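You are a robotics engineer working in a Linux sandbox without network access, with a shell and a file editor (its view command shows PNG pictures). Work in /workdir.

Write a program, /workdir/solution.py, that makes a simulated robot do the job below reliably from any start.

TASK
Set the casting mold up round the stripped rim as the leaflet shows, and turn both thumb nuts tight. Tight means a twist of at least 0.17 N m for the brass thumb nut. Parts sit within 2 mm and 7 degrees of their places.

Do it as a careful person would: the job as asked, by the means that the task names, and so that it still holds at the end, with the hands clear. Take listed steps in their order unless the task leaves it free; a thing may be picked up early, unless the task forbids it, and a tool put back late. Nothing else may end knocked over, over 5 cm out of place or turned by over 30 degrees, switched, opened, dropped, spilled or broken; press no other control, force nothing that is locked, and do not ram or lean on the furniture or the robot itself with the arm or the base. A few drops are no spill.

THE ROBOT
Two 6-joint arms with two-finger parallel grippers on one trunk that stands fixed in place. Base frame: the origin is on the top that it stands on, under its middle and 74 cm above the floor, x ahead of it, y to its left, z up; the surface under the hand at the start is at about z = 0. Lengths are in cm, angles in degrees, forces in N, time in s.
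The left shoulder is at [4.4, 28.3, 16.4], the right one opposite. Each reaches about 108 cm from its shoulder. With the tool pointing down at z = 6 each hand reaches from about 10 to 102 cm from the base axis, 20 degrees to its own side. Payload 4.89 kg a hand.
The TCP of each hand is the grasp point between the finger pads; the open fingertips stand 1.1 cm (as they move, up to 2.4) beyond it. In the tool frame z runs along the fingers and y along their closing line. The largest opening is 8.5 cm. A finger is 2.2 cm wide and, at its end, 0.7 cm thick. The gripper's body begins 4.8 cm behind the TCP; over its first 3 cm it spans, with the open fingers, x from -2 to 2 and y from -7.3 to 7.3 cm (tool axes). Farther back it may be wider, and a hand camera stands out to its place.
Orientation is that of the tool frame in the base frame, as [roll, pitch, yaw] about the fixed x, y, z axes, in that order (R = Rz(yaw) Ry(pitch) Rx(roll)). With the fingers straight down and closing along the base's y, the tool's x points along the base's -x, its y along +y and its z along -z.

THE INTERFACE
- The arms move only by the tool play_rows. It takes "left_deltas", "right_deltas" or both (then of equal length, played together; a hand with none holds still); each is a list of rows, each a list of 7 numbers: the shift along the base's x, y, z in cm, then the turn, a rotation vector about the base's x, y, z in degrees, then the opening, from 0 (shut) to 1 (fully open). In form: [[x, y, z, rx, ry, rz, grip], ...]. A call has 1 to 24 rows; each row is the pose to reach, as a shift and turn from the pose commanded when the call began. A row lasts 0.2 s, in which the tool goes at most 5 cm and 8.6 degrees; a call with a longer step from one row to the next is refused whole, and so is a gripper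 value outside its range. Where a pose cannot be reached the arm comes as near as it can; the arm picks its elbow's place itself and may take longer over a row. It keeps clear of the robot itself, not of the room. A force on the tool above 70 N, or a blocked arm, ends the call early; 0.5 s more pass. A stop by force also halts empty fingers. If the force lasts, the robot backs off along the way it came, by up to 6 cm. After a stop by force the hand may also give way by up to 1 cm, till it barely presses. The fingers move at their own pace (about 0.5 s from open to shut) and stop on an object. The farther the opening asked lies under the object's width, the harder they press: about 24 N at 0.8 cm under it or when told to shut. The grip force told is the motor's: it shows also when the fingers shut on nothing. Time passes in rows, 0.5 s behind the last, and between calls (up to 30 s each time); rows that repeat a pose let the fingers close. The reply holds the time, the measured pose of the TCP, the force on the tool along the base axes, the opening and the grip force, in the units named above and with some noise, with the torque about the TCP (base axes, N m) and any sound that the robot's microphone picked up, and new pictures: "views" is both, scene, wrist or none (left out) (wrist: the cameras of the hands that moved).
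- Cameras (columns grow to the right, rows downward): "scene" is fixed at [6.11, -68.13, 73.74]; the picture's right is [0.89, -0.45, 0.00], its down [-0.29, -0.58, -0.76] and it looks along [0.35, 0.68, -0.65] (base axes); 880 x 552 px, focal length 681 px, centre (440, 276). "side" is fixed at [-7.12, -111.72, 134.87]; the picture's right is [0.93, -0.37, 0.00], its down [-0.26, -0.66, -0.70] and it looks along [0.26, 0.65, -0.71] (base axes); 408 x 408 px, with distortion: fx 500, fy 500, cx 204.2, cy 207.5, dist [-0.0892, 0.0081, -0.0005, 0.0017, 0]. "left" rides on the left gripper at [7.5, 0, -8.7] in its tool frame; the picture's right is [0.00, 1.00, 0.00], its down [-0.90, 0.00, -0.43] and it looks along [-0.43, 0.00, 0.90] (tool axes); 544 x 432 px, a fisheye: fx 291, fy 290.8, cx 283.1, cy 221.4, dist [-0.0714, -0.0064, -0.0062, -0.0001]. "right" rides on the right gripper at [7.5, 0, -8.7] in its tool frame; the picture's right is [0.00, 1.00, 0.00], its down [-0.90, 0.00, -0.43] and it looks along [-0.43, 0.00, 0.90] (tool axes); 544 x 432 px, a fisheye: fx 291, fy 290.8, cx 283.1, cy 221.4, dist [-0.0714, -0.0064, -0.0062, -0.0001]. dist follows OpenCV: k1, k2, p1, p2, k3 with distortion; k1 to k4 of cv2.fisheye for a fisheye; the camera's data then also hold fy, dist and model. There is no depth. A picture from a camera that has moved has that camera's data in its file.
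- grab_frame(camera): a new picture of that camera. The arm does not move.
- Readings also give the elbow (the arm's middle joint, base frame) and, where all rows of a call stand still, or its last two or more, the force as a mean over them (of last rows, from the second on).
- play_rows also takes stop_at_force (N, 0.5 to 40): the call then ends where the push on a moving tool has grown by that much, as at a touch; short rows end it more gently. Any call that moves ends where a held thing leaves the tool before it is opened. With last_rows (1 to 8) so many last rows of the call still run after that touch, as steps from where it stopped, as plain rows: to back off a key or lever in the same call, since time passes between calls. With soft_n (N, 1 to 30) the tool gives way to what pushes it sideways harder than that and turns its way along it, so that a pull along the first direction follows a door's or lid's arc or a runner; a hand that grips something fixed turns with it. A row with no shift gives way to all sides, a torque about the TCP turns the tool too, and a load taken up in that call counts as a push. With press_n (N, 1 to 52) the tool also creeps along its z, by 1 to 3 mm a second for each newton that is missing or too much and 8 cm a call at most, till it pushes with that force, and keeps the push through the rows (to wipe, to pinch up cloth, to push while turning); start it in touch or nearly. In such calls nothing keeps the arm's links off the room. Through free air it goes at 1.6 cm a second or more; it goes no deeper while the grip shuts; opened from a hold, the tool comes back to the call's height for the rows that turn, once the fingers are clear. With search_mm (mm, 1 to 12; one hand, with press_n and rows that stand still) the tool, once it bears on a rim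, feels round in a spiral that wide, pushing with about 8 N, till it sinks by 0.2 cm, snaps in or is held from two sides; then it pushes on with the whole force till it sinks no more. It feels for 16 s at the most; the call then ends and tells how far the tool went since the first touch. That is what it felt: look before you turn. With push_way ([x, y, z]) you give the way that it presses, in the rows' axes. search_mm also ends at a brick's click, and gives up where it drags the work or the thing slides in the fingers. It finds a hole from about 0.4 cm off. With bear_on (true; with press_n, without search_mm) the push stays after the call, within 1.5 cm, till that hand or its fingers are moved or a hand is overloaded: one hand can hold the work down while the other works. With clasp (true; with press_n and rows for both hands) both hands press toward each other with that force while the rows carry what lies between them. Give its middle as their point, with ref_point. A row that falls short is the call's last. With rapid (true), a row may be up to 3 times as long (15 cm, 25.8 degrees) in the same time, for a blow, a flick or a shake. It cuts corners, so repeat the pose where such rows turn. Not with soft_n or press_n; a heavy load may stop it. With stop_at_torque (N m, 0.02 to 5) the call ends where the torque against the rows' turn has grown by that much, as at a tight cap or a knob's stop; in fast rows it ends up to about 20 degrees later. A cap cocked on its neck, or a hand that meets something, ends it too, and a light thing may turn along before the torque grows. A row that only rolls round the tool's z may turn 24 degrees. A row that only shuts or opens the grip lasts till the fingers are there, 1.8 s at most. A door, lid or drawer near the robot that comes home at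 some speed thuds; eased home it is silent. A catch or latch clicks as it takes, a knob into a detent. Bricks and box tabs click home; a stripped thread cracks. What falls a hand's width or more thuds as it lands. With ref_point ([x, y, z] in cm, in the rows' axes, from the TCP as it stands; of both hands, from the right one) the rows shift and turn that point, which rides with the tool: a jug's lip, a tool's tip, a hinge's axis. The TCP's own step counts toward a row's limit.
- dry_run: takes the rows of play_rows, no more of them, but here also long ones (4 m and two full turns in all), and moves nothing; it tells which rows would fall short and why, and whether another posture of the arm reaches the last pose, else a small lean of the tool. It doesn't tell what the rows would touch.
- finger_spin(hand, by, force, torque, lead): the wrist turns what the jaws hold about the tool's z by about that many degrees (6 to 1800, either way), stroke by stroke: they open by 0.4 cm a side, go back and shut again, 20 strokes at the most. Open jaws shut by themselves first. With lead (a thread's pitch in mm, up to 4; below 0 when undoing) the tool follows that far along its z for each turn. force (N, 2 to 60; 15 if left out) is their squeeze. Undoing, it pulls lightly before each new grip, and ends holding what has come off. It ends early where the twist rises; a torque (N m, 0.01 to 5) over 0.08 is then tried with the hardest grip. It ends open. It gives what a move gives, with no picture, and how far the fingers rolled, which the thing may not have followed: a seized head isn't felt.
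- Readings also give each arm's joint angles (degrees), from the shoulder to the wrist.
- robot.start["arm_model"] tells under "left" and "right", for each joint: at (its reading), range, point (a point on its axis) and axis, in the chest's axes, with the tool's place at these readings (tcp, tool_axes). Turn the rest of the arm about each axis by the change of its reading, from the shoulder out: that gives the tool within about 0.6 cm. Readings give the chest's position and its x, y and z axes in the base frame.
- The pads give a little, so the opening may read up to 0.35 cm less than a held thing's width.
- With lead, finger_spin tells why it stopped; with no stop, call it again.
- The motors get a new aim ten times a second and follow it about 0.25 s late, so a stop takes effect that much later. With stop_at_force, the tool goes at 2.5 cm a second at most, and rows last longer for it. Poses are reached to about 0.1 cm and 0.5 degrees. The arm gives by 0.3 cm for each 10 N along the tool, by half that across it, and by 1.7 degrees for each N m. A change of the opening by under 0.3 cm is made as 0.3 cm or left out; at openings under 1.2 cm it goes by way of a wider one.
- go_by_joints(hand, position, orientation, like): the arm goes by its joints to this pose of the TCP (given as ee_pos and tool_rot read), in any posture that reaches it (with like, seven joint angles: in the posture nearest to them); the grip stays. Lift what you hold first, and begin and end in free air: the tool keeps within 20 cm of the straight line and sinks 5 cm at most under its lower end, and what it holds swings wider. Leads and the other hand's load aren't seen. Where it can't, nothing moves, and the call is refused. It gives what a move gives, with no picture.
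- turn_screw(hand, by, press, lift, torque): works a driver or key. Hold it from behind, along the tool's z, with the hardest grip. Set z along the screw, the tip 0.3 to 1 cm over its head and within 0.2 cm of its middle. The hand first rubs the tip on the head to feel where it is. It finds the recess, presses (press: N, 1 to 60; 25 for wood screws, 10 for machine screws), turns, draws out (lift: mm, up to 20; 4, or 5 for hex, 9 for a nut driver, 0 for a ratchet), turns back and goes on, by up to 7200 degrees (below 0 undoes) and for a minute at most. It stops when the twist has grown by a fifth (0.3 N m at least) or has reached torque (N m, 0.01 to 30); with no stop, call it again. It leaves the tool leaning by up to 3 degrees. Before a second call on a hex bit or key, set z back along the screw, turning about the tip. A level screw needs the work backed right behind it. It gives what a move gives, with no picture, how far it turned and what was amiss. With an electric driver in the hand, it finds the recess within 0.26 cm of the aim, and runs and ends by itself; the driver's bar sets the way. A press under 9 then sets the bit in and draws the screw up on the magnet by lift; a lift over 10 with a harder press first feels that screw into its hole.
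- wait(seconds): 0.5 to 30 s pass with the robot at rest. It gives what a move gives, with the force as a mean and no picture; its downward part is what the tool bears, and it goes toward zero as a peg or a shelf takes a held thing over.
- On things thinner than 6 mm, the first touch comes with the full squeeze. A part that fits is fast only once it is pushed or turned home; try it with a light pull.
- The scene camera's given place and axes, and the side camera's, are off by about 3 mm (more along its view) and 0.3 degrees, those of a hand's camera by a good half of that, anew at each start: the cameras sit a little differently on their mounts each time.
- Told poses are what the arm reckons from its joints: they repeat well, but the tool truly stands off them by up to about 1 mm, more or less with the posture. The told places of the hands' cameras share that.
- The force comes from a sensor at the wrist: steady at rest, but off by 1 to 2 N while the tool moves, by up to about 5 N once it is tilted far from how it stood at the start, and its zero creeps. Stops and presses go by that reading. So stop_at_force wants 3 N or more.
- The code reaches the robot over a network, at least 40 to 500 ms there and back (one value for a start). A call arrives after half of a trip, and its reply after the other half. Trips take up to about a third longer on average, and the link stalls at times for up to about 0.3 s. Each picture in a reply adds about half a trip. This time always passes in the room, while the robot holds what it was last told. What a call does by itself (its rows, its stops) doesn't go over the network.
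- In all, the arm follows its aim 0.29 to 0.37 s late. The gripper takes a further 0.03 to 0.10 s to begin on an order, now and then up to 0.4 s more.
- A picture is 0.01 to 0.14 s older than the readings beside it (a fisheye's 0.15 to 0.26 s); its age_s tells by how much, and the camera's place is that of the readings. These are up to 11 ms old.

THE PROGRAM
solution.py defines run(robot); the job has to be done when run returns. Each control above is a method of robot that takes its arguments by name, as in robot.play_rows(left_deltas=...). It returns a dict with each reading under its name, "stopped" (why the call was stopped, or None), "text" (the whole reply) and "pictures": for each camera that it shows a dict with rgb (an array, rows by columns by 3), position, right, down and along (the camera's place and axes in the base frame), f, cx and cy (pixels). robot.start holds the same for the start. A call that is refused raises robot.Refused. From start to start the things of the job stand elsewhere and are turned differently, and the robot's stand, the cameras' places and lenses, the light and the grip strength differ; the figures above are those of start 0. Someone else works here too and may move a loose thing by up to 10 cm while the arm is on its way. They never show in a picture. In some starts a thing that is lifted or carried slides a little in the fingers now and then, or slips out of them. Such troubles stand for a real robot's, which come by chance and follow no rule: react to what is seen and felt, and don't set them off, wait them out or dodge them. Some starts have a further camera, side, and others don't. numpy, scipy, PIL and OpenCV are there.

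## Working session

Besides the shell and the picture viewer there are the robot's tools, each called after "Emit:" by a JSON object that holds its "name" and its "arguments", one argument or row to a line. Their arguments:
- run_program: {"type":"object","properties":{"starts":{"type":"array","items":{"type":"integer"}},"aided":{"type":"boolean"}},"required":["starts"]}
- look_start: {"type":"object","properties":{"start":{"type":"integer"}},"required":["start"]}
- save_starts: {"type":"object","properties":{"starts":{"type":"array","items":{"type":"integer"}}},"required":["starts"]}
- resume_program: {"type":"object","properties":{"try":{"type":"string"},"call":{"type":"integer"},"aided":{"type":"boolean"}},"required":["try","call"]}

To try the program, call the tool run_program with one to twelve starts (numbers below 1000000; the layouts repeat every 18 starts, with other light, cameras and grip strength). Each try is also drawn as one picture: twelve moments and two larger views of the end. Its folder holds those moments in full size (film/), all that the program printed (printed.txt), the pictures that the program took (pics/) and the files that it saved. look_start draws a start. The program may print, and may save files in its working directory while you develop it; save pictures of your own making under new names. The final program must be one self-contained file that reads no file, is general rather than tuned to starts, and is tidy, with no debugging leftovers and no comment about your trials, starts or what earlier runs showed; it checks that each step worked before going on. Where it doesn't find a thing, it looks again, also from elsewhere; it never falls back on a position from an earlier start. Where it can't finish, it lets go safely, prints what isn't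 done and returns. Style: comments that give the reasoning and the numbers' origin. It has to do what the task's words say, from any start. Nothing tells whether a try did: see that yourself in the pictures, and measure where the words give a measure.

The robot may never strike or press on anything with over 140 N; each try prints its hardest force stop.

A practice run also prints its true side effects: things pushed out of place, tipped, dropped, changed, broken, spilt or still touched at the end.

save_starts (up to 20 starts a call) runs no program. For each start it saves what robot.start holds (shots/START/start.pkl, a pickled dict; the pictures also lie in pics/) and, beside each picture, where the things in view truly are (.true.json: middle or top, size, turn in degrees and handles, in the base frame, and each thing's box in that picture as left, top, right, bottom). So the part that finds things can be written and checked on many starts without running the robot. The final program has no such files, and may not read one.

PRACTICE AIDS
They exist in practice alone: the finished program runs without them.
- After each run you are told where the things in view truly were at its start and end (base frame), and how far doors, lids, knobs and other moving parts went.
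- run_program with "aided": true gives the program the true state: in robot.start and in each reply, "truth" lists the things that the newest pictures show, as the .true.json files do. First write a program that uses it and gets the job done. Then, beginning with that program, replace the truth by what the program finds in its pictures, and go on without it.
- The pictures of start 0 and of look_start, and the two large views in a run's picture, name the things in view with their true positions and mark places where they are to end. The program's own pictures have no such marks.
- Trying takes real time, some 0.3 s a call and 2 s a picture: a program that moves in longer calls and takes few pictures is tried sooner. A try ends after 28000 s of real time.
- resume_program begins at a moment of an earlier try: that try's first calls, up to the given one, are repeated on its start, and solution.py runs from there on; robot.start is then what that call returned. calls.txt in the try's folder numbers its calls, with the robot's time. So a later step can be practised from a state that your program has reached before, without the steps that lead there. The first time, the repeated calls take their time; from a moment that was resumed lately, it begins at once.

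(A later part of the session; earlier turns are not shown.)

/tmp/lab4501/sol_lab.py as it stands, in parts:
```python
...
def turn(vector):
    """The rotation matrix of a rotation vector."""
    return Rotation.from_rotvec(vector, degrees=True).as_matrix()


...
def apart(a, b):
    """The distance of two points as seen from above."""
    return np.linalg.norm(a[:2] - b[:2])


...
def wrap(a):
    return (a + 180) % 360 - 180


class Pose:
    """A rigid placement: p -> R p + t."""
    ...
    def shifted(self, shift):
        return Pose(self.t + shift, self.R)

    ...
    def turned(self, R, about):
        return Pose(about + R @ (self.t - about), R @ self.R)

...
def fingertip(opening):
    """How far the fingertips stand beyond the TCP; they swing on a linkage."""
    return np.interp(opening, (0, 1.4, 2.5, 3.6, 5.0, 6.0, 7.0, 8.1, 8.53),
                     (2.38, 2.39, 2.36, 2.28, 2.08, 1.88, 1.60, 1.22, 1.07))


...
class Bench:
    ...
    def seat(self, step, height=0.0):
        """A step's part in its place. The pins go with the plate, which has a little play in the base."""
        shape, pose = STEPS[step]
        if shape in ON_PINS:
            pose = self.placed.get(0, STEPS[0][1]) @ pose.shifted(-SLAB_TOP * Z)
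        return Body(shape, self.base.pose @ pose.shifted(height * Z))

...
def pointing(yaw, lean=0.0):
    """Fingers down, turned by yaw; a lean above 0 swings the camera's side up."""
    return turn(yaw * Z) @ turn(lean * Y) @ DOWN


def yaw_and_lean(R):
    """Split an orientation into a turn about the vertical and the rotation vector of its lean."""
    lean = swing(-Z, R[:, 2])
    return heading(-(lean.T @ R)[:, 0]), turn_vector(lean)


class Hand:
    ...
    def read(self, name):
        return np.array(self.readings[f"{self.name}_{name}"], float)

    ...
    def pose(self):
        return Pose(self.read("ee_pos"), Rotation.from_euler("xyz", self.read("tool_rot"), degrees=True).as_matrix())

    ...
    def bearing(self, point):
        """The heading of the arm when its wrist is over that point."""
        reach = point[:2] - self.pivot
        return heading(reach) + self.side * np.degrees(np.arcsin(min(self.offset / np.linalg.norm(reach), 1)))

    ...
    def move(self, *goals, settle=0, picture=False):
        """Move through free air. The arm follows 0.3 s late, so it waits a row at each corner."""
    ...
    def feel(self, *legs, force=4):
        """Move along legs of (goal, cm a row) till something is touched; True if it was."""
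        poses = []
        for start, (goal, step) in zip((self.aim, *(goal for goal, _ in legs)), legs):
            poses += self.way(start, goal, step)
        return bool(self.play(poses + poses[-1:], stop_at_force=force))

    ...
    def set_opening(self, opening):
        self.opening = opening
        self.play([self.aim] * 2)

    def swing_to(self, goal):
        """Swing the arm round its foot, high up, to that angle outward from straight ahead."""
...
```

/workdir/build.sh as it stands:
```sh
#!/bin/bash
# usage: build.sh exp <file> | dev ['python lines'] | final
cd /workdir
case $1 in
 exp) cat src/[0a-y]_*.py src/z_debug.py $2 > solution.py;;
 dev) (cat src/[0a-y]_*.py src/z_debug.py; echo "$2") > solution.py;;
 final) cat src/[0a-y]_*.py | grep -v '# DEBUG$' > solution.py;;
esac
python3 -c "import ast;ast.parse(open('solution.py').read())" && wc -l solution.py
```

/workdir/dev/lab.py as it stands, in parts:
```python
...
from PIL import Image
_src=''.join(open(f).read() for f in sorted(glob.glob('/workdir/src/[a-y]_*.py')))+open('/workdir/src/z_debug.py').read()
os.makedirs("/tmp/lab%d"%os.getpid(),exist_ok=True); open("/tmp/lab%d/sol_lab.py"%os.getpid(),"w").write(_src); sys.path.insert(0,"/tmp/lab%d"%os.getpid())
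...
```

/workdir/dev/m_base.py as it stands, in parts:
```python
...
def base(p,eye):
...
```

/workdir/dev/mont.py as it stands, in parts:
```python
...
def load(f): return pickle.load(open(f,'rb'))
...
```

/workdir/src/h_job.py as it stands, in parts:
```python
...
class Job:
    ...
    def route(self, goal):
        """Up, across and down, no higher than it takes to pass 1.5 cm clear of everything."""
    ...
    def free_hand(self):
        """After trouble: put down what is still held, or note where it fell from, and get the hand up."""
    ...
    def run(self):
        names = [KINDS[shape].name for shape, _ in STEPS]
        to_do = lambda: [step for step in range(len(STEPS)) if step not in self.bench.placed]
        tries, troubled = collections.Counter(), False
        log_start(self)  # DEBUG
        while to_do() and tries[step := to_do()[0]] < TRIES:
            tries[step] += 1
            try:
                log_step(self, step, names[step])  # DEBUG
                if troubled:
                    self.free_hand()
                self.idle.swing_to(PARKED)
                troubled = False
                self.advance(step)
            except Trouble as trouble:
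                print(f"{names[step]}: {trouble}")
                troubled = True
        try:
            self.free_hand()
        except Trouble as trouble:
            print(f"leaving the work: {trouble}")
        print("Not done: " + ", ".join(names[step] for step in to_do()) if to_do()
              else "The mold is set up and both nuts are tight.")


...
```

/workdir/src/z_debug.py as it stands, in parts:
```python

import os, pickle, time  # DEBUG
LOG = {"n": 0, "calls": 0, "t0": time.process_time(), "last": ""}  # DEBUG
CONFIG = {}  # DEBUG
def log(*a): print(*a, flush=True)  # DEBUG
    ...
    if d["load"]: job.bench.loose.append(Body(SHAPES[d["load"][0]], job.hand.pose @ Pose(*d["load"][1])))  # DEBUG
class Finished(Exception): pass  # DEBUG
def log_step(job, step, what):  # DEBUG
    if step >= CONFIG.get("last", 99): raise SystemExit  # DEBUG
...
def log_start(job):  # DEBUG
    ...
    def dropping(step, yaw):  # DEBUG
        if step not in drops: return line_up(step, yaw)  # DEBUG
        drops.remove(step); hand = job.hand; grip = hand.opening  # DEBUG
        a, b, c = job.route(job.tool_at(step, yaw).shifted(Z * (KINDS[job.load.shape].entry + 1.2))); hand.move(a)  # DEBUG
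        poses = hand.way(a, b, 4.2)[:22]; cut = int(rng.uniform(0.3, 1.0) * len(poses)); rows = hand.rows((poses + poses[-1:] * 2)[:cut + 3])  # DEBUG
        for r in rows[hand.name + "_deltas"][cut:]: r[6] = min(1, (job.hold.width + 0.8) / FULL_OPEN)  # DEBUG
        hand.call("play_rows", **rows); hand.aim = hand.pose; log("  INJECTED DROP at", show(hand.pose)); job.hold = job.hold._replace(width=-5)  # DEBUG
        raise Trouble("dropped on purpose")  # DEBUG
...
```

```bash
cd /workdir; python3 - <<'E'
s=open('src/h_job.py').read()
s=s.replace("""        try:
            self.free_hand()
        except Trouble as trouble:
            print(f"leaving""","""        try:
            self.free_hand()
            log_end(self)  # DEBUG
            for hand in (self.hand, self.idle):
                hand.swing_to(0)
        except Trouble as trouble:
            print(f"leaving""")
open('src/h_job.py','w').write(s)
s=open('src/z_debug.py').read()
s=s.replace("import os, pickle, time  # DEBUG","import os, pickle, time, warnings; warnings.simplefilter('ignore', UserWarning)  # DEBUG").replace("class Finished(Exception): pass  # DEBUG\n","")
s+='''def log_end(job):  # DEBUG
    hand = job.hand  # DEBUG
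    for step in (10, 11) if CONFIG.get("undo") and len(job.bench.placed) == 12 else ():  # DEBUG
        at = job.bench.seat(step).pose.t + Z * (0.45 + fingertip(2.4)); grasp = Pose(at, pointing(hand.bearing(at))); hand.opening = 3.4  # DEBUG
        hand.move(*job.route(grasp.shifted(2.5 * Z)), settle=1); hand.feel((grasp, 0.3)); zero = hand.read("ft_torque")[2]; hand.set_opening(0)  # DEBUG
        def state():  # DEBUG
            hand.move(hand.aim, settle=1, picture=True); t = hand.readings.get("truth") or []  # DEBUG
            nut = min((x for x in t if "nut" in x["name"]), key=lambda x: apart(np.array(x["centre"]), at), default={}); base = next((x for x in t if "mold base" in x["name"]), {})  # DEBUG
            return "%.1f: T%.3f nut %s base %s" % (wrap(yaw_and_lean(hand.pose.R)[0] - yaw_and_lean(grasp.R)[0]), hand.read("ft_torque")[2] - zero, nut.get("turn", nut), base.get("turn"))  # DEBUG
        log("UNDO", step, "force", hand.read("grip_force"), state())  # DEBUG
        for a in CONFIG["undo"]:  # DEBUG
            hand.move(grasp.turned(turn(a * Z), at)); log("UNDO   ", a, state())  # DEBUG
        hand.set_opening(3.6); hand.move(hand.aim.shifted(4 * Z))  # DEBUG
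'''
open('src/z_debug.py','w').write(s)
E
python3 -c "
import pickle;d=pickle.load(open('runs/019_start6/v106.pkl','rb'));print([t for t in d['truth'] if 'nut' in t['name']][0])"; grep -n "" runs/019_start6/trace.txt | grep -B1 -A3 "9.25 |" | cut -c1-420
```

```text
{'name': 'brass thumb nut', 'centre': [38.3, -10.9, 7.7], 'size': [2.5, 2.5, 1.4], 'yaw': -73.0, 'tilt': 0, 'foot_top_z': [7.0, 8.4]}
169:168 431.3 left play_rows {'left_deltas': 17, 'views': 'wrist'} (38.31 -3.92 11.02 | -179.8 -0.5 89.9) 8.2 [ 0.5  0.5 -0.2] []
170:169 434.6 left play_rows {'left_deltas': 22, 'stop_at_force': 4} (38.23 -3.98 9.25 | 179.9 -1.0 89.6) 6.84 [0.5 0.2 0.2] ['stopped in row 13 (left hand): the held thing left the tool; the commanded pose is now the measured one']
171:170 435.8 left play_rows {'left_deltas': 2} (38.25 -3.98 9.20 | -180.0 -1.0 89.5) 8.52 [ 0.6 -0.1  0.5] []
172:171 436.7 left play_rows {'left_deltas': 1} (38.24 -3.97 11.60 | 179.9 -1.0 89.5) 8.52 [ 0.3 -0.1 -0.5] []
173:172 439.0 left play_rows {'left_deltas': 7, 'views': 'wrist'} (31.28 -4.04 15.78 | 179.8 0.1 90.1) 8.52 [ 0.8 -0.1  0.3] []
```

```bash
cd /workdir; sed -i 's/nut.get("turn", nut), base.get("turn")/nut.get("yaw"), base.get("yaw")/' src/z_debug.py; ./build.sh dev 'CONFIG["drops"]={1:[0,2,4,5,7,9,10],2:[1,3,6,8,11],4:[3,4,5,8,9],7:[0,4,6,7,9,11]}; CONFIG["undo"]=[-1,-2,-3,-4,0,2,4,6,8,10,14,20]'
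```

```text
1823 solution.py
```

Emit:
{"name": "run_program", "arguments": {
  "starts": [1,2,4,7],
  "aided": true
}}

```text
start 1: the program ran to its end; ended at 3849 s after 627 calls; force stops 0; side effects: none; picture: runs/020_start1/film.png
truly, at the start (base frame, cm): green pattern plate middle [44.6, 23.7, 1.5], turned -20.0 degrees; stripped master rim middle [19.4, 13.4, 1.5], turned -151.0 degrees; red pouring cone middle [11.7, -0.8, 1.6], turned 49.0 degrees; yellow register dome middle [16.2, -2.3, 0.8], turned 102.0 degrees; yellow register dome middle [21.6, -6.2, 1.4], turned -152.0 degrees; long mold wall middle [32.0, 22.5, 3.2], turned -90.0 degrees; short mold wall middle [25.2, 22.5, 3.2], turned -90.0 degrees; long mold wall middle [35.4, 22.5, 3.2], turned -90.0 degrees; short mold wall middle [28.6, 22.5, 3.2], turned -90.0 degrees; black clamp frame middle [38.4, -22.6, 1.0], turned -106.0 degrees; brass thumb nut middle [29.2, -12.4, 1.3], turned 124.0 degrees; brass thumb nut middle [25.4, -29.6, 1.3], turned -66.0 degrees; casting mold leaflet middle [60.9, -4.0, 13.9], turned -90.0 degrees; blue project board middle [44.8, -4.0, 0.3], turned -90.0 degrees; mold base middle [38.3, -4.0, 4.4], turned -90.0 degrees; slotted wall stand middle [30.3, 22.5, 1.3], turned -90.0 degrees
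truly, at the end (base frame, cm): green pattern plate middle [38.4, -4.1, 2.7], turned -90.0 degrees; stripped master rim middle [38.4, -3.7, 3.9], turned -127.0 degrees; red pouring cone middle [38.4, -7.2, 4.6], turned -46.0 degrees; yellow register dome middle [36.6, -0.9, 3.8], turned 21.0 degrees; yellow register dome middle [40.2, -0.9, 3.8], turned -180.0 degrees; long mold wall middle [41.6, -4.1, 4.0], turned -90.0 degrees; short mold wall middle [38.3, -9.3, 4.0], turned 180.0 degrees; long mold wall middle [35.1, -4.0, 4.0], turned 90.0 degrees; short mold wall middle [38.3, 1.3, 4.0], turned 180.0 degrees; black clamp frame middle [38.3, -3.9, 6.6], turned -91.0 degrees; brass thumb nut middle [38.4, 3.0, 7.7], turned 129.0 degrees; brass thumb nut middle [25.4, -29.6, 1.3], turned -66.0 degrees; teal club t-shirt middle [30.5, 49.1, 4.1], its own corners (two of the hem, then the upper outer ends) [[16.9, 53.5, 0.2], [30.5, 50.9, 0.1], [21.9, 41.4, 0.3], [23.5, 57.0, 0.1]], the middle of its top edge [44.4, 48.2, 0.9], 13% lying open; shipping label middle [25.5, -48.0, 7.5], turned -90.0 degrees; label feeder middle [28.1, -48.0, 3.8], turned -90.0 degrees; carton leaflet middle [52.9, -77.0, 13.3], turned -90.0 degrees
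truly, parts that move: brown carton back top flap turns from 90 (shut) to 0 (open) degrees: 0 at the start, 0 to 0 on the way, 0 at the end; brown carton back wall turns from 90 (shut) to 0 (open) degrees: 178 at the start, 178 to 178 on the way, 178 at the end; brown carton back bottom flap turns from 90 (shut) to 0 (open) degrees: 0 at the start, 0 to 0 on the way, 0 at the end; brown carton right top flap turns from 90 (shut) to 0 (open) degrees: -0 at the start, -0 to -0 on the way, -0 at the end
']
  part (38.32 2.96 6.68 | -0.9 -0.9 -89.9) over seat 0.36
  spin 1050.0 None (38.28 3.01 9.41 | 179.2 -0.2 -5.2) 3.72
  spin 900.0 None (38.31 3.03 9.51 | 179.6 0.3 -5.4) 3.72
  spin 900.0 None (38.27 3.02 9.59 | -179.9 0.3 -5.4) 3.64
  spin 900.0 None (38.31 3.01 9.51 | -179.2 -0.1 -5.5) 3.72
== 10 nut clock 2512.5 view 155 cpu 103
  base 156 (38.35 -4.06 0.64 | -0.0 0.0 -89.9) 0.76
  find 156 NUT guesses 2 ['1.32/0.80 t1', '0.99/0.52 t2']
  part (38.34 2.95 6.68 | -0.9 -1.4 -89.8) over seat 0.36
  spin 1050.0 None (38.36 2.98 9.38 | 180.0 0.2 -5.4) 3.72
  spin 900.0 None (38.35 2.97 9.38 | -179.9 0.0 -5.2) 3.72
  spin 900.0 None (38.33 2.94 9.42 | 179.7 0.2 -5.6) 3.72
  spin 900.0 None (38.32 2.91 9.40 | -179.6 0.5 -5.8) 3.72
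== 10 nut clock 2776.5 view 158 cpu 104
  base 159 (38.35 -4.04 0.63 | 0.0 -0.0 -90.0) 0.74
  find 159 NUT guesses 2 ['1.27/0.78 t0', '1.01/0.53 t2']
  part (38.34 2.91 6.67 | -0.5 0.1 -90.0) over seat 0.37
  spin 1050.0 None (38.34 2.97 9.40 | 179.9 -0.6 -5.2) 3.72
  spin 900.0 None (38.33 3.02 9.42 | 179.1 -0.2 -5.8) 3.72
  spin 900.0 None (38.31 2.95 9.44 | 179.5 0.0 -5.7) 3.72
  spin 900.0 None (38.29 2.94 9.42 | 179.9 -0.2 -6.1) 3.72
== 10 nut clock 3040.8 view 161 cpu 105
  base 162 (38.36 -4.05 0.63 | 0.0 -0.0 -89.9) 0.78
  find 162 NUT guesses 2 ['1.32/0.81 t1']
  part (38.30 2.89 6.66 | -1.3 -0.6 -89.9) over seat 0.37
  spin 1050.0 None (38.29 3.02 9.40 | 179.8 0.3 -5.1) 3.72
  spin 900.0 None (38.30 2.97 9.38 | 179.9 0.0 -5.2) 3.72
  spin 900.0 None (38.32 2.94 9.39 | -179.9 0.6 -5.9) 3.72
  spin 900.0 None (38.32 2.92 9.43 | 180.0 0.0 -6.2) 3.72
== 10 nut clock 3304.8 view 164 cpu 106
  base 165 (38.36 -4.08 0.63 | 0.0 -0.0 -89.9) 0.76
  find 165 NUT guesses 2 ['1.32/0.81 t1', '1.01/0.53 t1']
  part (38.36 2.83 6.66 | -0.8 -1.3 -89.9) over seat 0.37
  spin 1050.0 None (38.32 3.00 9.43 | 179.4 0.1 -5.5) 3.72
  spin 900.0 None (38.34 3.00 9.43 | 179.8 0.4 -5.3) 3.72
  spin 900.0 None (38.31 2.95 9.38 | 179.7 0.3 -5.6) 3.72
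  spin 900.0 None (38.35 2.98 9.39 | 179.9 0.5 -5.6) 3.72
== 10 nut clock 3568.4 view 167 cpu 107
  base 168 (38.37 -4.07 0.61 | 0.0 -0.0 -89.9) 0.77
  find 168 NUT guesses 2 ['1.31/0.80 t1']
  part (38.40 2.94 6.65 | -0.7 -1.4 -89.9) over seat 0.35
  spin 1050.0 None (38.34 2.97 9.38 | -179.7 -0.2 -5.7) 3.72
  spin 900.0 None (38.32 2.92 9.40 | 180.0 -0.7 -5.8) 3.72
  spin 900.0 None (38.33 3.03 9.51 | 179.4 -0.5 -5.9) 3.72
  spin 900.0 None (38.28 3.02 9.58 | 178.9 -0.1 -6.2) 3.72
Not done: nut, nut

start 2: the program ran to its end; ended at 1380 s after 654 calls; force stops 0; side effects: none; picture: runs/020_start2/film.png
truly, at the start (base frame, cm): green pattern plate middle [43.1, 19.4, 1.5], turned -84.0 degrees; stripped master rim middle [30.0, 9.9, 1.5], turned -77.0 degrees; red pouring cone middle [40.7, 9.7, 2.2], turned -165.0 degrees; yellow register dome middle [15.1, 1.1, 0.8], turned -9.0 degrees; yellow register dome middle [25.7, -30.3, 1.4], turned -177.0 degrees; long mold wall middle [32.0, 22.5, 3.2], turned -90.0 degrees; short mold wall middle [25.2, 22.5, 3.2], turned -90.0 degrees; long mold wall middle [35.4, 22.5, 3.2], turned -90.0 degrees; short mold wall middle [28.6, 22.5, 3.2], turned -90.0 degrees; black clamp frame middle [42.8, -27.0, 1.0], turned -90.0 degrees; brass thumb nut middle [27.9, -5.3, 1.3], turned -165.0 degrees; brass thumb nut middle [20.4, -14.1, 1.3], turned -17.0 degrees; casting mold leaflet middle [60.9, -4.0, 13.9], turned -90.0 degrees; slotted wall stand middle [30.3, 22.5, 1.3], turned -90.0 degrees; blue project board middle [44.8, -4.0, 0.3], turned -90.0 degrees; mold base middle [38.3, -4.0, 4.4], turned -90.0 degrees
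truly, at the end (base frame, cm): green pattern plate middle [38.1, -4.0, 2.7], turned -89.0 degrees; stripped master rim middle [38.1, -3.6, 3.9], turned 4.0 degrees; red pouring cone middle [38.1, -7.1, 4.6], turned 29.0 degrees; yellow register dome middle [39.8, -0.8, 3.8], turned 165.0 degrees; yellow register dome middle [36.2, -0.9, 3.8], turned -84.0 degrees; long mold wall middle [34.8, -4.0, 4.0], turned 91.0 degrees; short mold wall middle [38.3, -9.3, 4.0], turned 1.0 degrees; long mold wall middle [41.4, -3.9, 4.0], turned -90.0 degrees; short mold wall middle [38.1, 1.3, 4.0], turned 0.0 degrees; black clamp frame middle [38.2, -4.0, 6.6], turned -89.0 degrees; brass thumb nut middle [38.1, 3.0, 7.7], turned -2.0 degrees; brass thumb nut middle [38.2, -11.0, 7.7], turned -14.0 degrees; teal club t-shirt middle [30.5, 49.1, 4.1], its own corners (two of the hem, then the upper outer ends) [[16.9, 53.5, 0.2], [30.5, 50.9, 0.1], [21.9, 41.4, 0.3], [23.5, 57.0, 0.1]], the middle of its top edge [44.4, 48.2, 0.9], 13% lying open; shipping label middle [25.5, -48.0, 7.5], turned -90.0 degrees; label feeder middle [28.1, -48.0, 3.8], turned -90.0 degrees; carton leaflet middle [52.9, -77.0, 13.3], turned -90.0 degrees
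truly, parts that move: brown carton left bottom flap turns from 90 (shut) to 0 (open) degrees: 0 at the start, 0 to 0 on the way, 0 at the end; brown carton back wall turns from 90 (shut) to 0 (open) degrees: 178 at the start, 178 to 178 on the way, 178 at the end; brown carton back bottom flap turns from 90 (shut) to 0 (open) degrees: 0 at the start, 0 to 0 on the way, 0 at the end; brown carton left top flap turns from 90 (shut) to 0 (open) degrees: 0 at the start, 0 to 0 on the way, 0 at the end; brown carton left wall turns from 90 (shut) to 0 (open) degrees: 2 at the start, 2 to 2 on the way, 2 at the end
47 (38.19 -3.90 0.63 | -0.0 -0.1 -89.3) 0.72
  find 147 NUT guesses 110 ['1.16/0.84free t22', '1.02/0.51 t90', '1.01/0.51 t90']
  base 150 (38.22 -3.93 0.59 | -0.1 -0.0 -89.3) 0.76
  find 150 NUT guesses 141 ['1.20/0.81free t25', '1.19/0.80free t26', '1.18/0.78free t25']
  part (32.47 -12.14 0.96 | 1.9 -26.8 -4.4) over seat inf
  grip left (31.00 -12.16 3.86 | 165.8 -23.2 32.7) width 2.4 2.48 [0.1 0.7 1.7] up None
  in hand 153 [-0.05 -0.04  0.04] tilt 1.1 ['87/102', '33/102', '50/102', '56/102']
  base 153 (38.21 -3.91 0.62 | -0.0 -0.0 -89.2) 0.72
  down [-0.01 -0.03 -0.63] short 0.03 (38.33 -10.85 10.93 | 179.8 0.6 90.6)
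== 11 nut clock 1118.3 view 153 cpu 104
  base 154 (38.20 -3.91 0.59 | -0.0 0.0 -89.3) 0.78
  find 154 NUT guesses 2 ['1.31/0.81 t2', '1.30/0.79 t2']
  part (38.30 -10.97 7.60 | -0.3 -2.4 -89.3) over seat 0.61
  spin 1050.0 None (38.32 -10.89 10.23 | -179.3 0.9 -15.9) 3.71
  spin 900.0 None (38.38 -10.94 9.94 | -178.8 0.4 -15.3) 3.71
  spin 227.0 the twist at the wrist rose to the torque asked for (38.28 -10.90 9.90 | 179.1 -0.3 163.1) 3.65
== 11 nut clock 1291.0 view 156 cpu 104
  base 157 (38.19 -3.96 0.63 | -0.1 0.0 -89.5) 0.83
  find 157 NUT guesses 2 ['1.31/0.82 t3', '1.30/0.81 t3']
  part (38.34 -10.93 7.06 | 3.4 0.3 -89.5) over seat 0.03
UNDO 10 force 41.1 0.2: T0.030 nut -12.0 base -89.0
UNDO    -1 -0.6: T0.220 nut -12.0 base -89.0
UNDO    -2 -1.9: T0.130 nut -12.0 base -89.0
UNDO    -3 -2.7: T0.230 nut -13.0 base -89.0
UNDO    -4 -3.5: T0.200 nut -13.0 base -89.0
UNDO    0 0.2: T0.090 nut -13.0 base -89.0
UNDO    2 2.0: T-0.010 nut -13.0 base -89.0
UNDO    4 4.1: T0.100 nut -13.0 base -89.0
UNDO    6 6.1: T0.010 nut -13.0 base -89.0
UNDO    8 8.0: T0.040 nut -12.0 base -89.0
UNDO    10 9.9: T-0.040 nut -12.0 base -89.0
UNDO    14 13.8: T-0.170 nut -8.0 base -89.0
UNDO    20 19.9: T-0.130 nut -2.0 base -89.0
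UNDO 11 force 40.8 0.1: T0.010 nut -32.0 base -89.0
UNDO    -1 -0.8: T0.100 nut -32.0 base -89.0
UNDO    -2 -1.5: T0.140 nut -33.0 base -89.0
UNDO    -3 -2.7: T0.090 nut -33.0 base -89.0
UNDO    -4 -3.7: T0.210 nut -33.0 base -89.0
UNDO    0 -0.2: T-0.090 nut -33.0 base -89.0
UNDO    2 1.7: T-0.170 nut -32.0 base -89.0
UNDO    4 3.6: T-0.170 nut -30.0 base -89.0
UNDO    6 6.0: T-0.160 nut -28.0 base -89.0
UNDO    8 8.0: T-0.040 nut -26.0 base -89.0
UNDO    10 9.9: T0.000 nut -24.0 base -89.0
UNDO    14 13.7: T-0.020 nut -20.0 base -89.0
UNDO    20 19.9: T-0.050 nut -14.0 base -89.0
The mold is set up and both nuts are tight.

start 4: the program ran to its end; ended at 1189 s after 501 calls; force stops 0; side effects: none; picture: runs/020_start4/film.png
truly, at the start (base frame, cm): green pattern plate middle [43.6, 27.8, 1.5], turned 125.0 degrees; stripped master rim middle [28.6, 11.4, 1.5], turned -56.0 degrees; red pouring cone middle [18.4, -8.1, 2.2], turned 48.0 degrees; yellow register dome middle [23.7, 13.3, 1.4], turned -23.0 degrees; yellow register dome middle [11.7, 5.7, 0.8], turned -146.0 degrees; long mold wall middle [32.0, 22.5, 3.2], turned -90.0 degrees; short mold wall middle [25.2, 22.5, 3.2], turned -90.0 degrees; long mold wall middle [35.4, 22.5, 3.2], turned -90.0 degrees; short mold wall middle [28.6, 22.5, 3.2], turned -90.0 degrees; black clamp frame middle [42.8, -27.0, 1.0], turned -90.0 degrees; brass thumb nut middle [34.4, 8.5, 1.3], turned -41.0 degrees; brass thumb nut middle [38.5, -16.0, 1.3], turned 162.0 degrees; casting mold leaflet middle [60.9, -4.0, 13.9], turned -90.0 degrees; mold base middle [38.3, -4.0, 4.4], turned -90.0 degrees; blue project board middle [44.8, -4.0, 0.3], turned -90.0 degrees; teal club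 t-shirt middle [30.5, 49.1, 4.1], its own corners (two of the hem, then the upper outer ends) [[16.9, 53.5, 0.2], [30.5, 50.9, 0.1], [21.9, 41.4, 0.3], [23.5, 57.0, 0.1]], the middle of its top edge [44.4, 48.2, 0.9], 13% lying open
truly, at the end (base frame, cm): green pattern plate middle [38.2, -4.0, 2.7], turned -90.0 degrees; stripped master rim middle [38.2, -3.6, 3.9], turned 13.0 degrees; red pouring cone middle [38.2, -7.1, 4.6], turned -52.0 degrees; yellow register dome middle [40.0, -0.8, 3.8], turned -31.0 degrees; yellow register dome middle [36.4, -0.8, 3.8], turned -68.0 degrees; long mold wall middle [34.9, -3.9, 4.0], turned 90.0 degrees; short mold wall middle [38.2, -9.3, 4.0], turned -180.0 degrees; long mold wall middle [41.5, -3.9, 4.0], turned -89.0 degrees; short mold wall middle [38.2, 1.3, 4.0], turned -180.0 degrees; black clamp frame middle [38.2, -4.0, 6.6], turned -90.0 degrees; brass thumb nut middle [38.2, 3.0, 7.7], turned 117.0 degrees; brass thumb nut middle [38.2, -11.0, 7.7], turned 137.0 degrees; teal club t-shirt middle [30.5, 49.1, 4.1], its own corners (two of the hem, then the upper outer ends) [[16.9, 53.5, 0.2], [30.5, 50.9, 0.1], [21.9, 41.4, 0.3], [23.5, 57.0, 0.1]], the middle of its top edge [44.4, 48.2, 0.9], 13% lying open; shipping label middle [25.5, -48.0, 7.5], turned -90.0 degrees; label feeder middle [28.1, -48.0, 3.8], turned -90.0 degrees; carton leaflet middle [52.9, -77.0, 13.3], turned -90.0 degrees
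truly, parts that move: brown carton back bottom flap turns from 90 (shut) to 0 (open) degrees: 0 at the start, 0 to 0 on the way, 0 at the end; brown carton back wall turns from 90 (shut) to 0 (open) degrees: 178 at the start, 178 to 178 on the way, 178 at the end; brown carton left bottom flap turns from 90 (shut) to 0 (open) degrees: 0 at the start, 0 to 0 on the way, 0 at the end

  base 120 (38.31 -4.00 0.59 | -0.0 -0.0 -89.4) 0.85
  find 120 NUT guesses 2 ['1.33/0.82 t2', '1.33/0.83 t3']
  part (38.26 3.03 7.09 | 2.7 0.2 -89.4) over seat 0.10
== 11 nut clock 884.7 view 122 cpu 62
  find 123 NUT guesses 2 ['1.30/0.82 t0', '1.21/0.83free t3']
  part (38.51 -16.07 0.62 | 0.0 -0.0 -0.1) over seat inf
  grip left (38.51 -16.05 3.41 | -179.9 0.2 104.3) width 2.4 2.48 [-0.2  1.2  1.5] up None
  in hand 126 [ 0.   -0.02 -0.02] tilt 0.3 ['82/102', '44/102', '53/102', '46/102']
  base 126 (38.22 -4.03 0.60 | -0.0 -0.0 -89.1) 0.76
  down [ 0.03  0.01 -0.65] short 0.05 (38.36 -10.97 10.42 | 180.0 0.5 90.9)
== 11 nut clock 911.7 view 126 cpu 62
  base 127 (38.23 -4.00 0.60 | -0.0 0.0 -89.2) 0.81
  find 127 NUT guesses 2 ['1.42/0.91 t2', '1.42/0.91 t2']
  part (38.34 -11.05 7.61 | 0.5 -2.2 -89.3) over seat 0.62
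  spin 1050.0 None (38.33 -10.98 10.20 | 180.0 0.0 -15.6) 3.6
  spin 900.0 None (38.27 -10.96 10.12 | 179.4 -0.7 -15.6) 3.6
  spin 226.0 the twist at the wrist rose to the torque asked for (38.30 -10.98 10.00 | -179.6 0.8 166.6) 3.64
== 11 nut clock 1087.3 view 129 cpu 63
  base 130 (38.21 -4.03 0.61 | -0.0 0.0 -89.5) 0.85
  find 130 NUT guesses 2 ['1.36/0.87 t2', '1.36/0.87 t2']
  part (38.31 -11.03 7.05 | 2.1 -0.5 -89.5) over seat 0.04
UNDO 10 force 44.3 0.2: T0.070 nut 104.0 base -90.0
UNDO    -1 -1.0: T0.150 nut 103.0 base -90.0
UNDO    -2 -1.7: T0.240 nut 102.0 base -90.0
UNDO    -3 -2.8: T0.240 nut 102.0 base -90.0
UNDO    -4 -3.7: T0.320 nut 101.0 base -90.0
UNDO    0 -0.4: T0.050 nut 101.0 base -90.0
UNDO    2 1.5: T-0.090 nut 101.0 base -90.0
UNDO    4 3.4: T-0.030 nut 102.0 base -90.0
UNDO    6 5.3: T-0.240 nut 103.0 base -90.0
UNDO    8 7.5: T-0.040 nut 105.0 base -90.0
UNDO    10 9.6: T-0.160 nut 107.0 base -90.0
UNDO    14 13.6: T0.000 nut 111.0 base -90.0
UNDO    20 19.8: T-0.090 nut 117.0 base -90.0
UNDO 11 force 43.6 -0.0: T0.090 nut 121.0 base -90.0
UNDO    -1 -0.8: T0.230 nut 120.0 base -90.0
UNDO    -2 -2.1: T0.210 nut 120.0 base -90.0
UNDO    -3 -2.8: T0.250 nut 119.0 base -90.0
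UNDO    -4 -3.8: T0.130 nut 118.0 base -90.0
UNDO    0 -0.3: T-0.120 nut 119.0 base -90.0
UNDO    2 1.6: T-0.130 nut 119.0 base -90.0
UNDO    4 3.5: T-0.130 nut 121.0 base -90.0
UNDO    6 5.7: T-0.190 nut 123.0 base -90.0
UNDO    8 7.6: T-0.060 nut 125.0 base -90.0
UNDO    10 9.5: T-0.090 nut 126.0 base -90.0
UNDO    14 13.7: T-0.010 nut 130.0 base -90.0
UNDO    20 19.8: T0.000 nut 137.0 base -90.0
The mold is set up and both nuts are tight.

start 7: the program ran to its end; ended at 549 s after 220 calls; force stops 0; side effects: none; picture: runs/020_start7/film.png
truly, at the start (base frame, cm): green pattern plate middle [44.3, 14.5, 1.5], turned -90.0 degrees; stripped master rim middle [18.7, 10.6, 1.5], turned 7.0 degrees; red pouring cone middle [18.5, -16.3, 2.2], turned 22.0 degrees; yellow register dome middle [16.1, 5.9, 0.8], turned 77.0 degrees; yellow register dome middle [22.7, -17.9, 1.4], turned 57.0 degrees; long mold wall middle [32.0, 22.5, 3.2], turned -90.0 degrees; short mold wall middle [25.2, 22.5, 3.2], turned -90.0 degrees; long mold wall middle [35.4, 22.5, 3.2], turned -90.0 degrees; short mold wall middle [28.6, 22.5, 3.2], turned -90.0 degrees; black clamp frame middle [40.8, -27.8, 1.0], turned 178.0 degrees; brass thumb nut middle [19.5, -11.5, 1.3], turned 101.0 degrees; brass thumb nut middle [19.4, -6.3, 1.3], turned -85.0 degrees; casting mold leaflet middle [60.9, -4.0, 13.9], turned -90.0 degrees; blue project board middle [44.8, -4.0, 0.3], turned -90.0 degrees; mold base middle [38.3, -4.0, 4.4], turned -90.0 degrees; slotted wall stand middle [30.3, 22.5, 1.3], turned -90.0 degrees
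truly, at the end (base frame, cm): green pattern plate middle [44.5, 4.0, 3.5], turned -29.0 degrees; stripped master rim middle [18.7, 10.6, 1.5], turned 7.0 degrees; red pouring cone middle [18.5, -16.3, 2.2], turned 22.0 degrees; yellow register dome middle [16.1, 5.9, 0.8], turned 77.0 degrees; yellow register dome middle [22.7, -17.9, 1.4], turned 57.0 degrees; long mold wall middle [32.0, 22.5, 3.2], turned -90.0 degrees; short mold wall middle [25.2, 22.5, 3.2], turned -90.0 degrees; long mold wall middle [35.4, 22.5, 3.2], turned -90.0 degrees; short mold wall middle [28.6, 22.5, 3.2], turned -90.0 degrees; black clamp frame middle [40.8, -27.8, 1.0], turned 178.0 degrees; brass thumb nut middle [19.5, -11.5, 1.3], turned 101.0 degrees; brass thumb nut middle [19.4, -6.3, 1.3], turned -85.0 degrees; teal club t-shirt middle [30.5, 49.1, 4.1], its own corners (two of the hem, then the upper outer ends) [[16.9, 53.5, 0.2], [30.5, 50.9, 0.1], [21.9, 41.4, 0.3], [23.5, 57.0, 0.1]], the middle of its top edge [44.4, 48.2, 0.9], 13% lying open; shipping label middle [25.5, -48.0, 7.5], turned -90.0 degrees; label feeder middle [28.1, -48.0, 3.8], turned -90.0 degrees; carton leaflet middle [52.9, -77.0, 13.3], turned -90.0 degrees
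truly, parts that move: brown carton back wall turns from 90 (shut) to 0 (open) degrees: 178 at the start, 178 to 178 on the way, 178 at the end; brown carton front bottom flap turns from 90 (shut) to 0 (open) degrees: 0 at the start, 0 to 0 on the way, 0 at the end; brown carton left bottom flap turns from 90 (shut) to 0 (open) degrees: 0 at the start, 0 to 0 on the way, 0 at the end; brown carton back bottom flap turns from 90 (shut) to 0 (open) degrees: 0 at the start, 0 to 0 on the way, 0 at the end; brown carton back top flap turns from 90 (shut) to 0 (open) degrees: 0 at the start, 0 to 0 on the way, 0 at the end
e: the hand can't get at it
== 0 plate clock 213.5 view 35 cpu 41
  base 36 (38.27 -4.01 0.58 | 0.0 -0.0 -90.0) 0.83
  find 36 PLATE guesses 15 ['1.18/0.72free t52']
  part (44.13 3.46 2.74 | -51.5 -0.2 -29.4) over seat inf
plate: the hand can't get at it
== 0 plate clock 244.5 view 38 cpu 45
  base 39 (38.35 -3.98 0.59 | -0.0 -0.2 -90.1) 0.84
  find 39 PLATE guesses 26 ['1.15/0.68free t52', '0.98/0.54free t141']
  part (44.19 3.45 2.77 | -51.7 -0.4 -29.5) over seat inf
plate: the hand can't get at it
== 0 plate clock 278.4 view 41 cpu 51
  base 42 (38.27 -4.02 0.59 | 0.0 -0.1 -90.0) 0.83
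  find 42 PLATE guesses 10 ['1.18/0.72free t52']
  part (44.13 3.45 2.76 | -51.5 -0.1 -29.4) over seat inf
plate: the hand can't get at it
== 0 plate clock 309.2 view 44 cpu 54
  base 45 (38.35 -4.00 0.57 | 0.0 -0.2 -90.1) 0.85
  find 45 PLATE guesses 21 ['1.16/0.70free t52']
  part (44.18 3.44 2.76 | -51.7 -0.4 -29.5) over seat inf
plate: the hand can't get at it
== 0 plate clock 343.6 view 47 cpu 60
  base 48 (38.26 -4.01 0.58 | -0.0 -0.0 -90.0) 0.81
  find 48 PLATE guesses 10 ['1.19/0.73free t52']
  part (44.12 3.46 2.74 | -51.5 -0.1 -29.4) over seat inf
plate: the hand can't get at it
== 0 plate clock 375.5 view 50 cpu 64
  base 51 (38.34 -3.99 0.59 | 0.0 -0.2 -90.1) 0.84
  find 51 PLATE guesses 24 ['1.15/0.69free t52', '1.13/0.66free t52']
  part (44.17 3.45 2.78 | -51.7 -0.4 -29.4) over seat inf
plate: the hand can't get at it
== 0 plate clock 409.3 view 53 cpu 70
  base 54 (38.28 -4.02 0.58 | -0.0 -0.0 -90.0) 0.82
  find 54 PLATE guesses 10 ['1.18/0.72free t52']
  part (44.14 3.45 2.74 | -51.5 -0.1 -29.4) over seat inf
plate: the hand can't get at it
== 0 plate clock 441.0 view 56 cpu 73
  base 57 (38.35 -4.00 0.59 | 0.0 -0.2 -90.1) 0.83
  find 57 PLATE guesses 22 ['1.13/0.67free t52', '0.99/0.55free t141']
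  part (44.18 3.43 2.77 | -51.7 -0.4 -29.5) over seat inf
plate: the hand can't get at it
== 0 plate clock 474.1 view 59 cpu 78
  base 60 (38.28 -4.04 0.58 | 0.1 -0.1 -90.0) 0.85
  find 60 PLATE guesses 10 ['1.17/0.71free t52']
  part (44.14 3.44 2.72 | -51.5 -0.1 -29.5) over seat inf
plate: the hand can't get at it
== 0 plate clock 505.7 view 62 cpu 81
  base 63 (38.35 -4.00 0.58 | 0.0 -0.2 -90.1) 0.84
  find 63 PLATE guesses 27 ['1.14/0.67free t52', '0.99/0.55free t141']
  part (44.19 3.44 2.76 | -51.7 -0.3 -29.5) over seat inf
plate: the hand can't get at it
Not done: plate, dome, dome, rim, cone, short wall, short wall, long wall, long wall, frame, nut, nut
```

```bash
cd /workdir; dev/sum.sh 020 | grep -v "^0 plate@[3-6][0-9]: F.*t52" | sed 's/<<UNDO[^>]*>>//g; s/<<[a-z ]*: dropped on purpose>>//; s/INJECTED DROP at/DROP/; s/ | [-0-9. ]*)>>/)>>/' | cut -c1-420
```

```text
--- 020_start1
0 plate@0: mount0.84 SURVEY F2[1.42/0.83 t0] at(44.6 23.6 0.5) L w5.92 <<DROP (38.92 -1.03 12.27)>> 
0 plate@15: F36[1.36/0.89free t8] F18[1.25/0.78free t8] at(41.0 7.5 1.3) L w5.92 hand[ 0.06 0.01 -0.05] short3.95 SEARCH [ 0.01 -0.03 -0.06] short 0.06 True 5.92 | F2[1.35/0.76 t0] over0.09
1 dome@25: F2[1.52/0.94 t0] at(21.6 -6.3 0.6) L w1.4 hand[-0.03 0.01 -0.05] short-0.04 | F2[1.53/0.93 t0] over0.08
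2 dome@32: F2[1.52/0.94 t0] at(16.2 -2.4 0.0) L w1.36 <<DROP (28.02 -1.45 12.49)>> 
2 dome@35: F4[1.46/0.90 t0] at(27.3 -1.5 0.6) L w1.4 hand[-0.02 0.06 0.01] short-0.10 | F2[1.56/0.94 t1] over0.05
3 rim@42: F2[1.52/0.92 t0] at(19.4 13.3 0.7) L w3.44 hand[ 0.03 -0. -0.04] short0.11 | F2[1.44/0.91 t1] over0.15
4 cone@49: F52[1.03/0.62 t0] at(11.8 -0.8 0.1) L w2.32 <<DROP (30.78 -5.26 11.75)>> 
4 cone@52: F4[1.29/0.84 t0] F2[1.45/0.87 t0] at(25.7 -4.1 0.7) L w2.32 hand[ 0.01 0.05 -0.08] short0.11 | F2[1.32/0.87 t0] over0.07
5 short@62: F3[1.17/0.84 t0] at(28.6 22.5 1.0) L w5.68 <<DROP (38.33 1.22 15.32)>> 
5 short@65: F14[1.49/0.90 t90] F2[1.46/0.87 t90] at(28.5 2.6 0.9) L w5.68 up[0.0.1.] put(25.00 -0.00) touch0.09 | F2[1.46/0.89 t0] at(25.1 -0.0 0.6) L w5.68 hand[ 0.05 -0.04 -0.07] short0.10 | F2[1.39/0.83 t0] over0.06
6 short@78: F3[1.27/0.92 t0] at(25.2 22.5 1.0) L w5.68 hand[-0.09 0.04 0.01] short-0.08 | F2[1.24/0.74 t2] over0.01
7 long@85: F3[1.31/0.84 t0] at(35.4 22.4 1.0) L w0.48 <<DROP (40.69 -0.31 15.60)>> 
7 long@88: F14[1.58/0.98 t90] F2[1.47/0.88 t90] at(42.8 11.9 0.9) L w4.4 up[1.0.0.] put(42.80 24.98) touch-0.03 | F3[1.30/0.87 t0] at(32.0 22.4 1.0) L w0.48 hand[-0.09 0.04 0.33] short-0.25 | F2[1.43/0.93 t1] over0.00
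8 long@101: F2[1.46/0.90 t90] at(42.9 25.0 5.5) L w0.48 up[0.0.1.] put(49.00 25.00) touch0.08 | F2[1.54/0.94 t0] at(49.0 25.0 0.6) L w0.48 hand[ 0.01 -0. 0.01] short0.09 | F2[1.31/0.79 t0] over0.04
9 frame@111: F2[1.32/0.92 t0] at(38.4 -22.7 0.7) L w8.2 <<DROP (38.31 -4.08 12.01)>> 
9 frame@114: F24[none: 0.83 0.44 col 0.77 bad 1 flat 0] F27[1.34/0.94free t145] F36[1.31/0.90free t145] at(38.5 -16.3 5.8) L w8.2 hand[-0.02 0.05 -0.05] short1.97 SEARCH [ 0.2 -0.08 -0.1 ] short 0.10 True 8.2 | F2[1.35/0.87 t0] over0.08
10 nut@127: F2[1.40/0.91 t0] at(29.2 -12.4 0.6) L w2.48 <<DROP (36.89 0.59 13.25)>> 
10 nut@130: F158[1.14/0.54 t0] at(37.5 -1.8 4.7) L w2.4 up[0.0.1.] put(25.00 -2.00) touch0.68 | F4[1.22/0.78 t0] at(25.1 -2.8 0.3) L w2.4 hand[ 0.06 -0.03 0.06] short-0.32 | F2[1.30/0.83 t2] over0.33 spin1050.0 spin900.0 spin900.0 spin900.0 | F2[1.33/0.81 t1] over0.35 spin1050.0 spin900.0 spin900.0 spin900.0 | F2[1.30/0.80 t1] over0.35 spin1050.0 spin900.0 spin900.0 spin900.0 | F2[1.30/0.78 t0] over0.33 spin1050.0 sp
--- 020_start2
0 plate@0: mount0.83 SURVEY F2[1.36/0.76 t0] at(43.0 19.4 0.6) L w5.92 hand[-0.03 -0.02 0.05] short-0.09 | F2[1.35/0.76 t1] over0.11
1 dome@19: F2[1.49/0.91 t0] at(15.1 1.1 0.1) L w1.41 <<DROP (35.95 -0.52 12.44)>> 
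1 dome@22: F7[1.36/0.89 t0] F2[1.47/0.93 t0] at(23.7 0.3 0.7) L w1.36 hand[0.02 0. 0.3 ] short-0.25 | F2[1.48/0.87 t1] over0.00
2 dome@32: F2[1.42/0.90 t0] at(25.7 -30.3 0.7) L w1.41 hand[-0.02 0.02 0.02] short0.02 | F2[1.55/0.93 t1] over0.05
3 rim@39: F2[1.37/0.77 t0] at(30.0 9.9 0.7) L w3.44 <<DROP (38.29 -3.71 12.40)>> 
3 rim@42: F25[1.21/0.72 t90] F22[1.14/0.70 t90] at(37.3 10.4 2.4) L w3.39 up[1.0.0.] put(44.16 17.67) touch-0.01 | F56[1.32/0.75 t90] at(44.2 17.6 2.4) L w3.55 up[0.0.1.] put(25.00 8.00) touch-0.00 | F2[1.51/0.94 t180] at(25.0 8.0 2.5) L w3.52 up[1.0.0.] put(25.69 7.57) touch0.03 | F2[1.30/0.74 t90] at(24.3 6.1 2.4) L w3.55 up[0.0.1.] put(25.00 8.00) touch-0.07 | F2[1.47/0.89 t180] at(25.0 8.0 2.5) L w3.44 up[1.0.0.]
4 cone@76: F2[1.35/0.75 t0] at(40.6 9.7 0.6) L w2.37 hand[-0.04 -0.01 -0.13] short0.09 | F2[1.28/0.79 t0] over0.08
5 short@83: F18[1.05/0.67 t0] at(28.6 22.5 1.0) L w5.68 hand[-0.01 0.03 0.05] short-0.12 | F2[1.36/0.80 t1] over0.01
6 short@90: F3[1.23/0.84 t0] at(25.2 22.5 1.0) L w5.68 <<DROP (38.27 -9.32 15.19)>> 
6 short@93: F24[1.32/0.85free t90] F21[1.15/0.81free t91] at(24.1 -7.8 3.5) L w0.48 up[0.0.1.] put(22.00 2.00) touch0.10 | F2[1.43/0.84 t0] at(22.0 1.9 0.6) L w5.68 hand[-0.07 -0.07 0.02] short3.24 SEARCH [-0.05 0.05 -0.62] short -0.08 True 5.68 | F2[1.39/0.87 t1] over0.03
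7 long@106: F3[1.44/0.88 t0] at(35.4 22.5 1.0) L w0.48 hand[ 0.01 0.02 -0.06] short0.11 | F2[1.45/0.91 t0] over0.02
8 long@113: F28[1.17/0.67 t0] at(31.9 22.5 1.0) L w0.48 <<DROP (34.05 3.63 13.59)>> 
8 long@116: F23[1.35/0.78 t0] at(32.6 1.8 0.6) L w0.48 up[0.0.1.] put(25.00 5.00) touch0.01 | F2[1.34/0.76 t0] at(25.0 5.0 0.6) L w0.48 hand[ 0.01 -0.01 0.34] short-0.31 | F2[1.40/0.88 t1] over0.01
9 frame@126: F2[1.23/0.77 t0] at(42.8 -27.0 0.6) L w8.19 hand[-0.01 -0.04 0. ] short0.04 | F2[1.25/0.75 t0] over0.04
10 nut@133: F2[1.31/0.87 t0] at(27.9 -5.3 0.6) L w2.4 hand[0.03 0.03 0.05] short-0.08 | F2[1.25/0.76 t1] over0.62 spin1050.0 spin900.0 spin227.0T | F2[1.32/0.81 t3] over0.10
11 nut@143: F2[1.32/0.84 t0] at(20.4 -14.1 0.6) L w2.48 <<DROP (38.28 -10.93 13.37)>> 
11 nut@146: F110[1.16/0.84free t22] F141[1.20/0.81free t25] at(32.5 -12.1 1.0) L w2.48 hand[-0.05 -0.04 0.04] short0.03 | F2[1.31/0.81 t2] over0.61 spin1050.0 spin900.0 spin227.0T | F2[1.31/0.82 t3] over0.03                           <<The mold is set up and both nuts are tight.>>
--- 020_start4
0 plate@0: mount0.86 SURVEY F2[1.40/0.79 t0] at(43.6 27.7 0.6) L w5.92 hand[-0.03 0.06 -0.02] short-0.04 | F2[1.38/0.78 t0] over0.03
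1 dome@19: F2[1.41/0.94free t1] at(23.7 13.2 0.7) L w1.4 hand[-0.02 -0. 0.03] short-0.10 | F2[1.53/0.91 t1] over0.01
2 dome@26: F2[1.54/0.93 t0] at(11.7 5.6 0.0) L w1.36 hand[-0.02 0.05 -0.02] short0.06 | F2[1.51/0.89 t1] over0.04
3 rim@33: F2[1.49/0.89 t0] at(28.6 11.3 0.7) L w3.52 <<DROP (38.36 -3.70 13.40)>> 
3 rim@36: F45[1.38/0.91free t30] at(37.7 -1.9 3.9) L w3.48 hand[-0.04 0.06 0. ] short0.11 | F2[1.45/0.91 t1] over0.13
4 cone@43: F2[1.45/0.85 t0] at(18.4 -8.2 0.7) L w2.36 <<DROP (34.89 -7.39 11.75)>> 
4 cone@46: F6[1.38/0.84 t0] F2[1.34/0.77 t0] at(30.9 -7.6 0.7) L w2.36 hand[ 0.04 -0.02 -0.07] short0.13 | F2[1.33/0.85 t0] over0.09
5 short@56: F3[1.24/0.80 t0] at(28.6 22.4 1.0) L w5.68 <<DROP (38.28 1.21 15.26)>> 
5 short@59: F14[1.56/0.97 t90] F2[1.46/0.88 t90] at(26.7 1.5 0.9) L w5.68 up[0.0.1.] put(25.00 -1.00) touch0.07 | F2[1.46/0.89 t0] at(25.0 -1.0 0.6) L w5.68 hand[0.03 0.06 0.06] short-0.05 | F2[1.43/0.92 t1] over0.01
6 short@72: F4[1.32/0.89 t0] at(25.2 22.5 1.0) L w5.68 hand[-0.12 0.01 0.04] short-0.03 | F2[1.41/0.90 t1] over0.01
7 long@79: F3[1.44/0.89 t0] at(35.4 22.4 1.0) L w0.48 hand[-0.02 -0.04 0. ] short0.00 | F2[1.40/0.88 t1] over0.02
8 long@86: F3[1.36/0.84 t0] at(32.0 22.4 1.1) L w0.48 <<DROP (34.13 3.55 13.55)>> 
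8 long@89: F24[1.34/0.81 t0] at(32.8 2.4 0.6) L w0.48 up[0.0.1.] put(25.00 4.00) touch-0.02 | F2[1.48/0.89 t0] at(25.0 3.9 0.5) L w0.48 hand[-0.01 -0.03 0.34] short-0.14 | F2[1.43/0.91 t1] over0.00
9 frame@99: F2[1.39/0.91 t0] at(42.8 -27.1 0.6) L w8.2 <<DROP (38.25 -4.08 12.03)>> 
9 frame@102: F27[1.30/0.89free t25] F29[1.27/0.86free t26] at(40.1 -12.9 4.3) L w8.2 hand[-0.02 -0. -0.02] short0.08 | F2[1.37/0.86 t0] over0.04
10 nut@112: F2[1.37/0.90 t0] at(34.4 8.4 0.6) L w2.44 hand[0.07 0.04 0.06] short-0.04 | F2[1.40/0.88 t1] over0.67 spin1050.0 spin900.0 spin226.0T | F2[1.33/0.82 t2] over0.10
11 nut@122: F2[1.30/0.82 t0] at(38.5 -16.1 0.6) L w2.48 hand[ 0. -0.02 -0.02] short0.05 | F2[1.42/0.91 t2] over0.62 spin1050.0 spin900.0 spin226.0T | F2[1.36/0.87 t2] over0.04                           <<The mold is set up and both nuts are tight.>>
--- 020_start7
0 plate@0: mount0.84 SURVEY F2[1.42/0.82 t0] at(44.4 14.5 0.5) L w5.92 <<DROP (38.33 -4.10 12.23)>> 
0 plate@15: F11[none: 0.93 0.50 col 0.87 bad 0 flat 0] F11[1.08/0.67free t52] F21[1.19/0.71free t52] at(44.2 3.4 2.8) <<plate: the hand can't get at it>>
0 plate@24: mount0.82 F12[1.18/0.71free t52] at(44.1 3.4 2.8) <<plate: the hand can't get at it>>
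```

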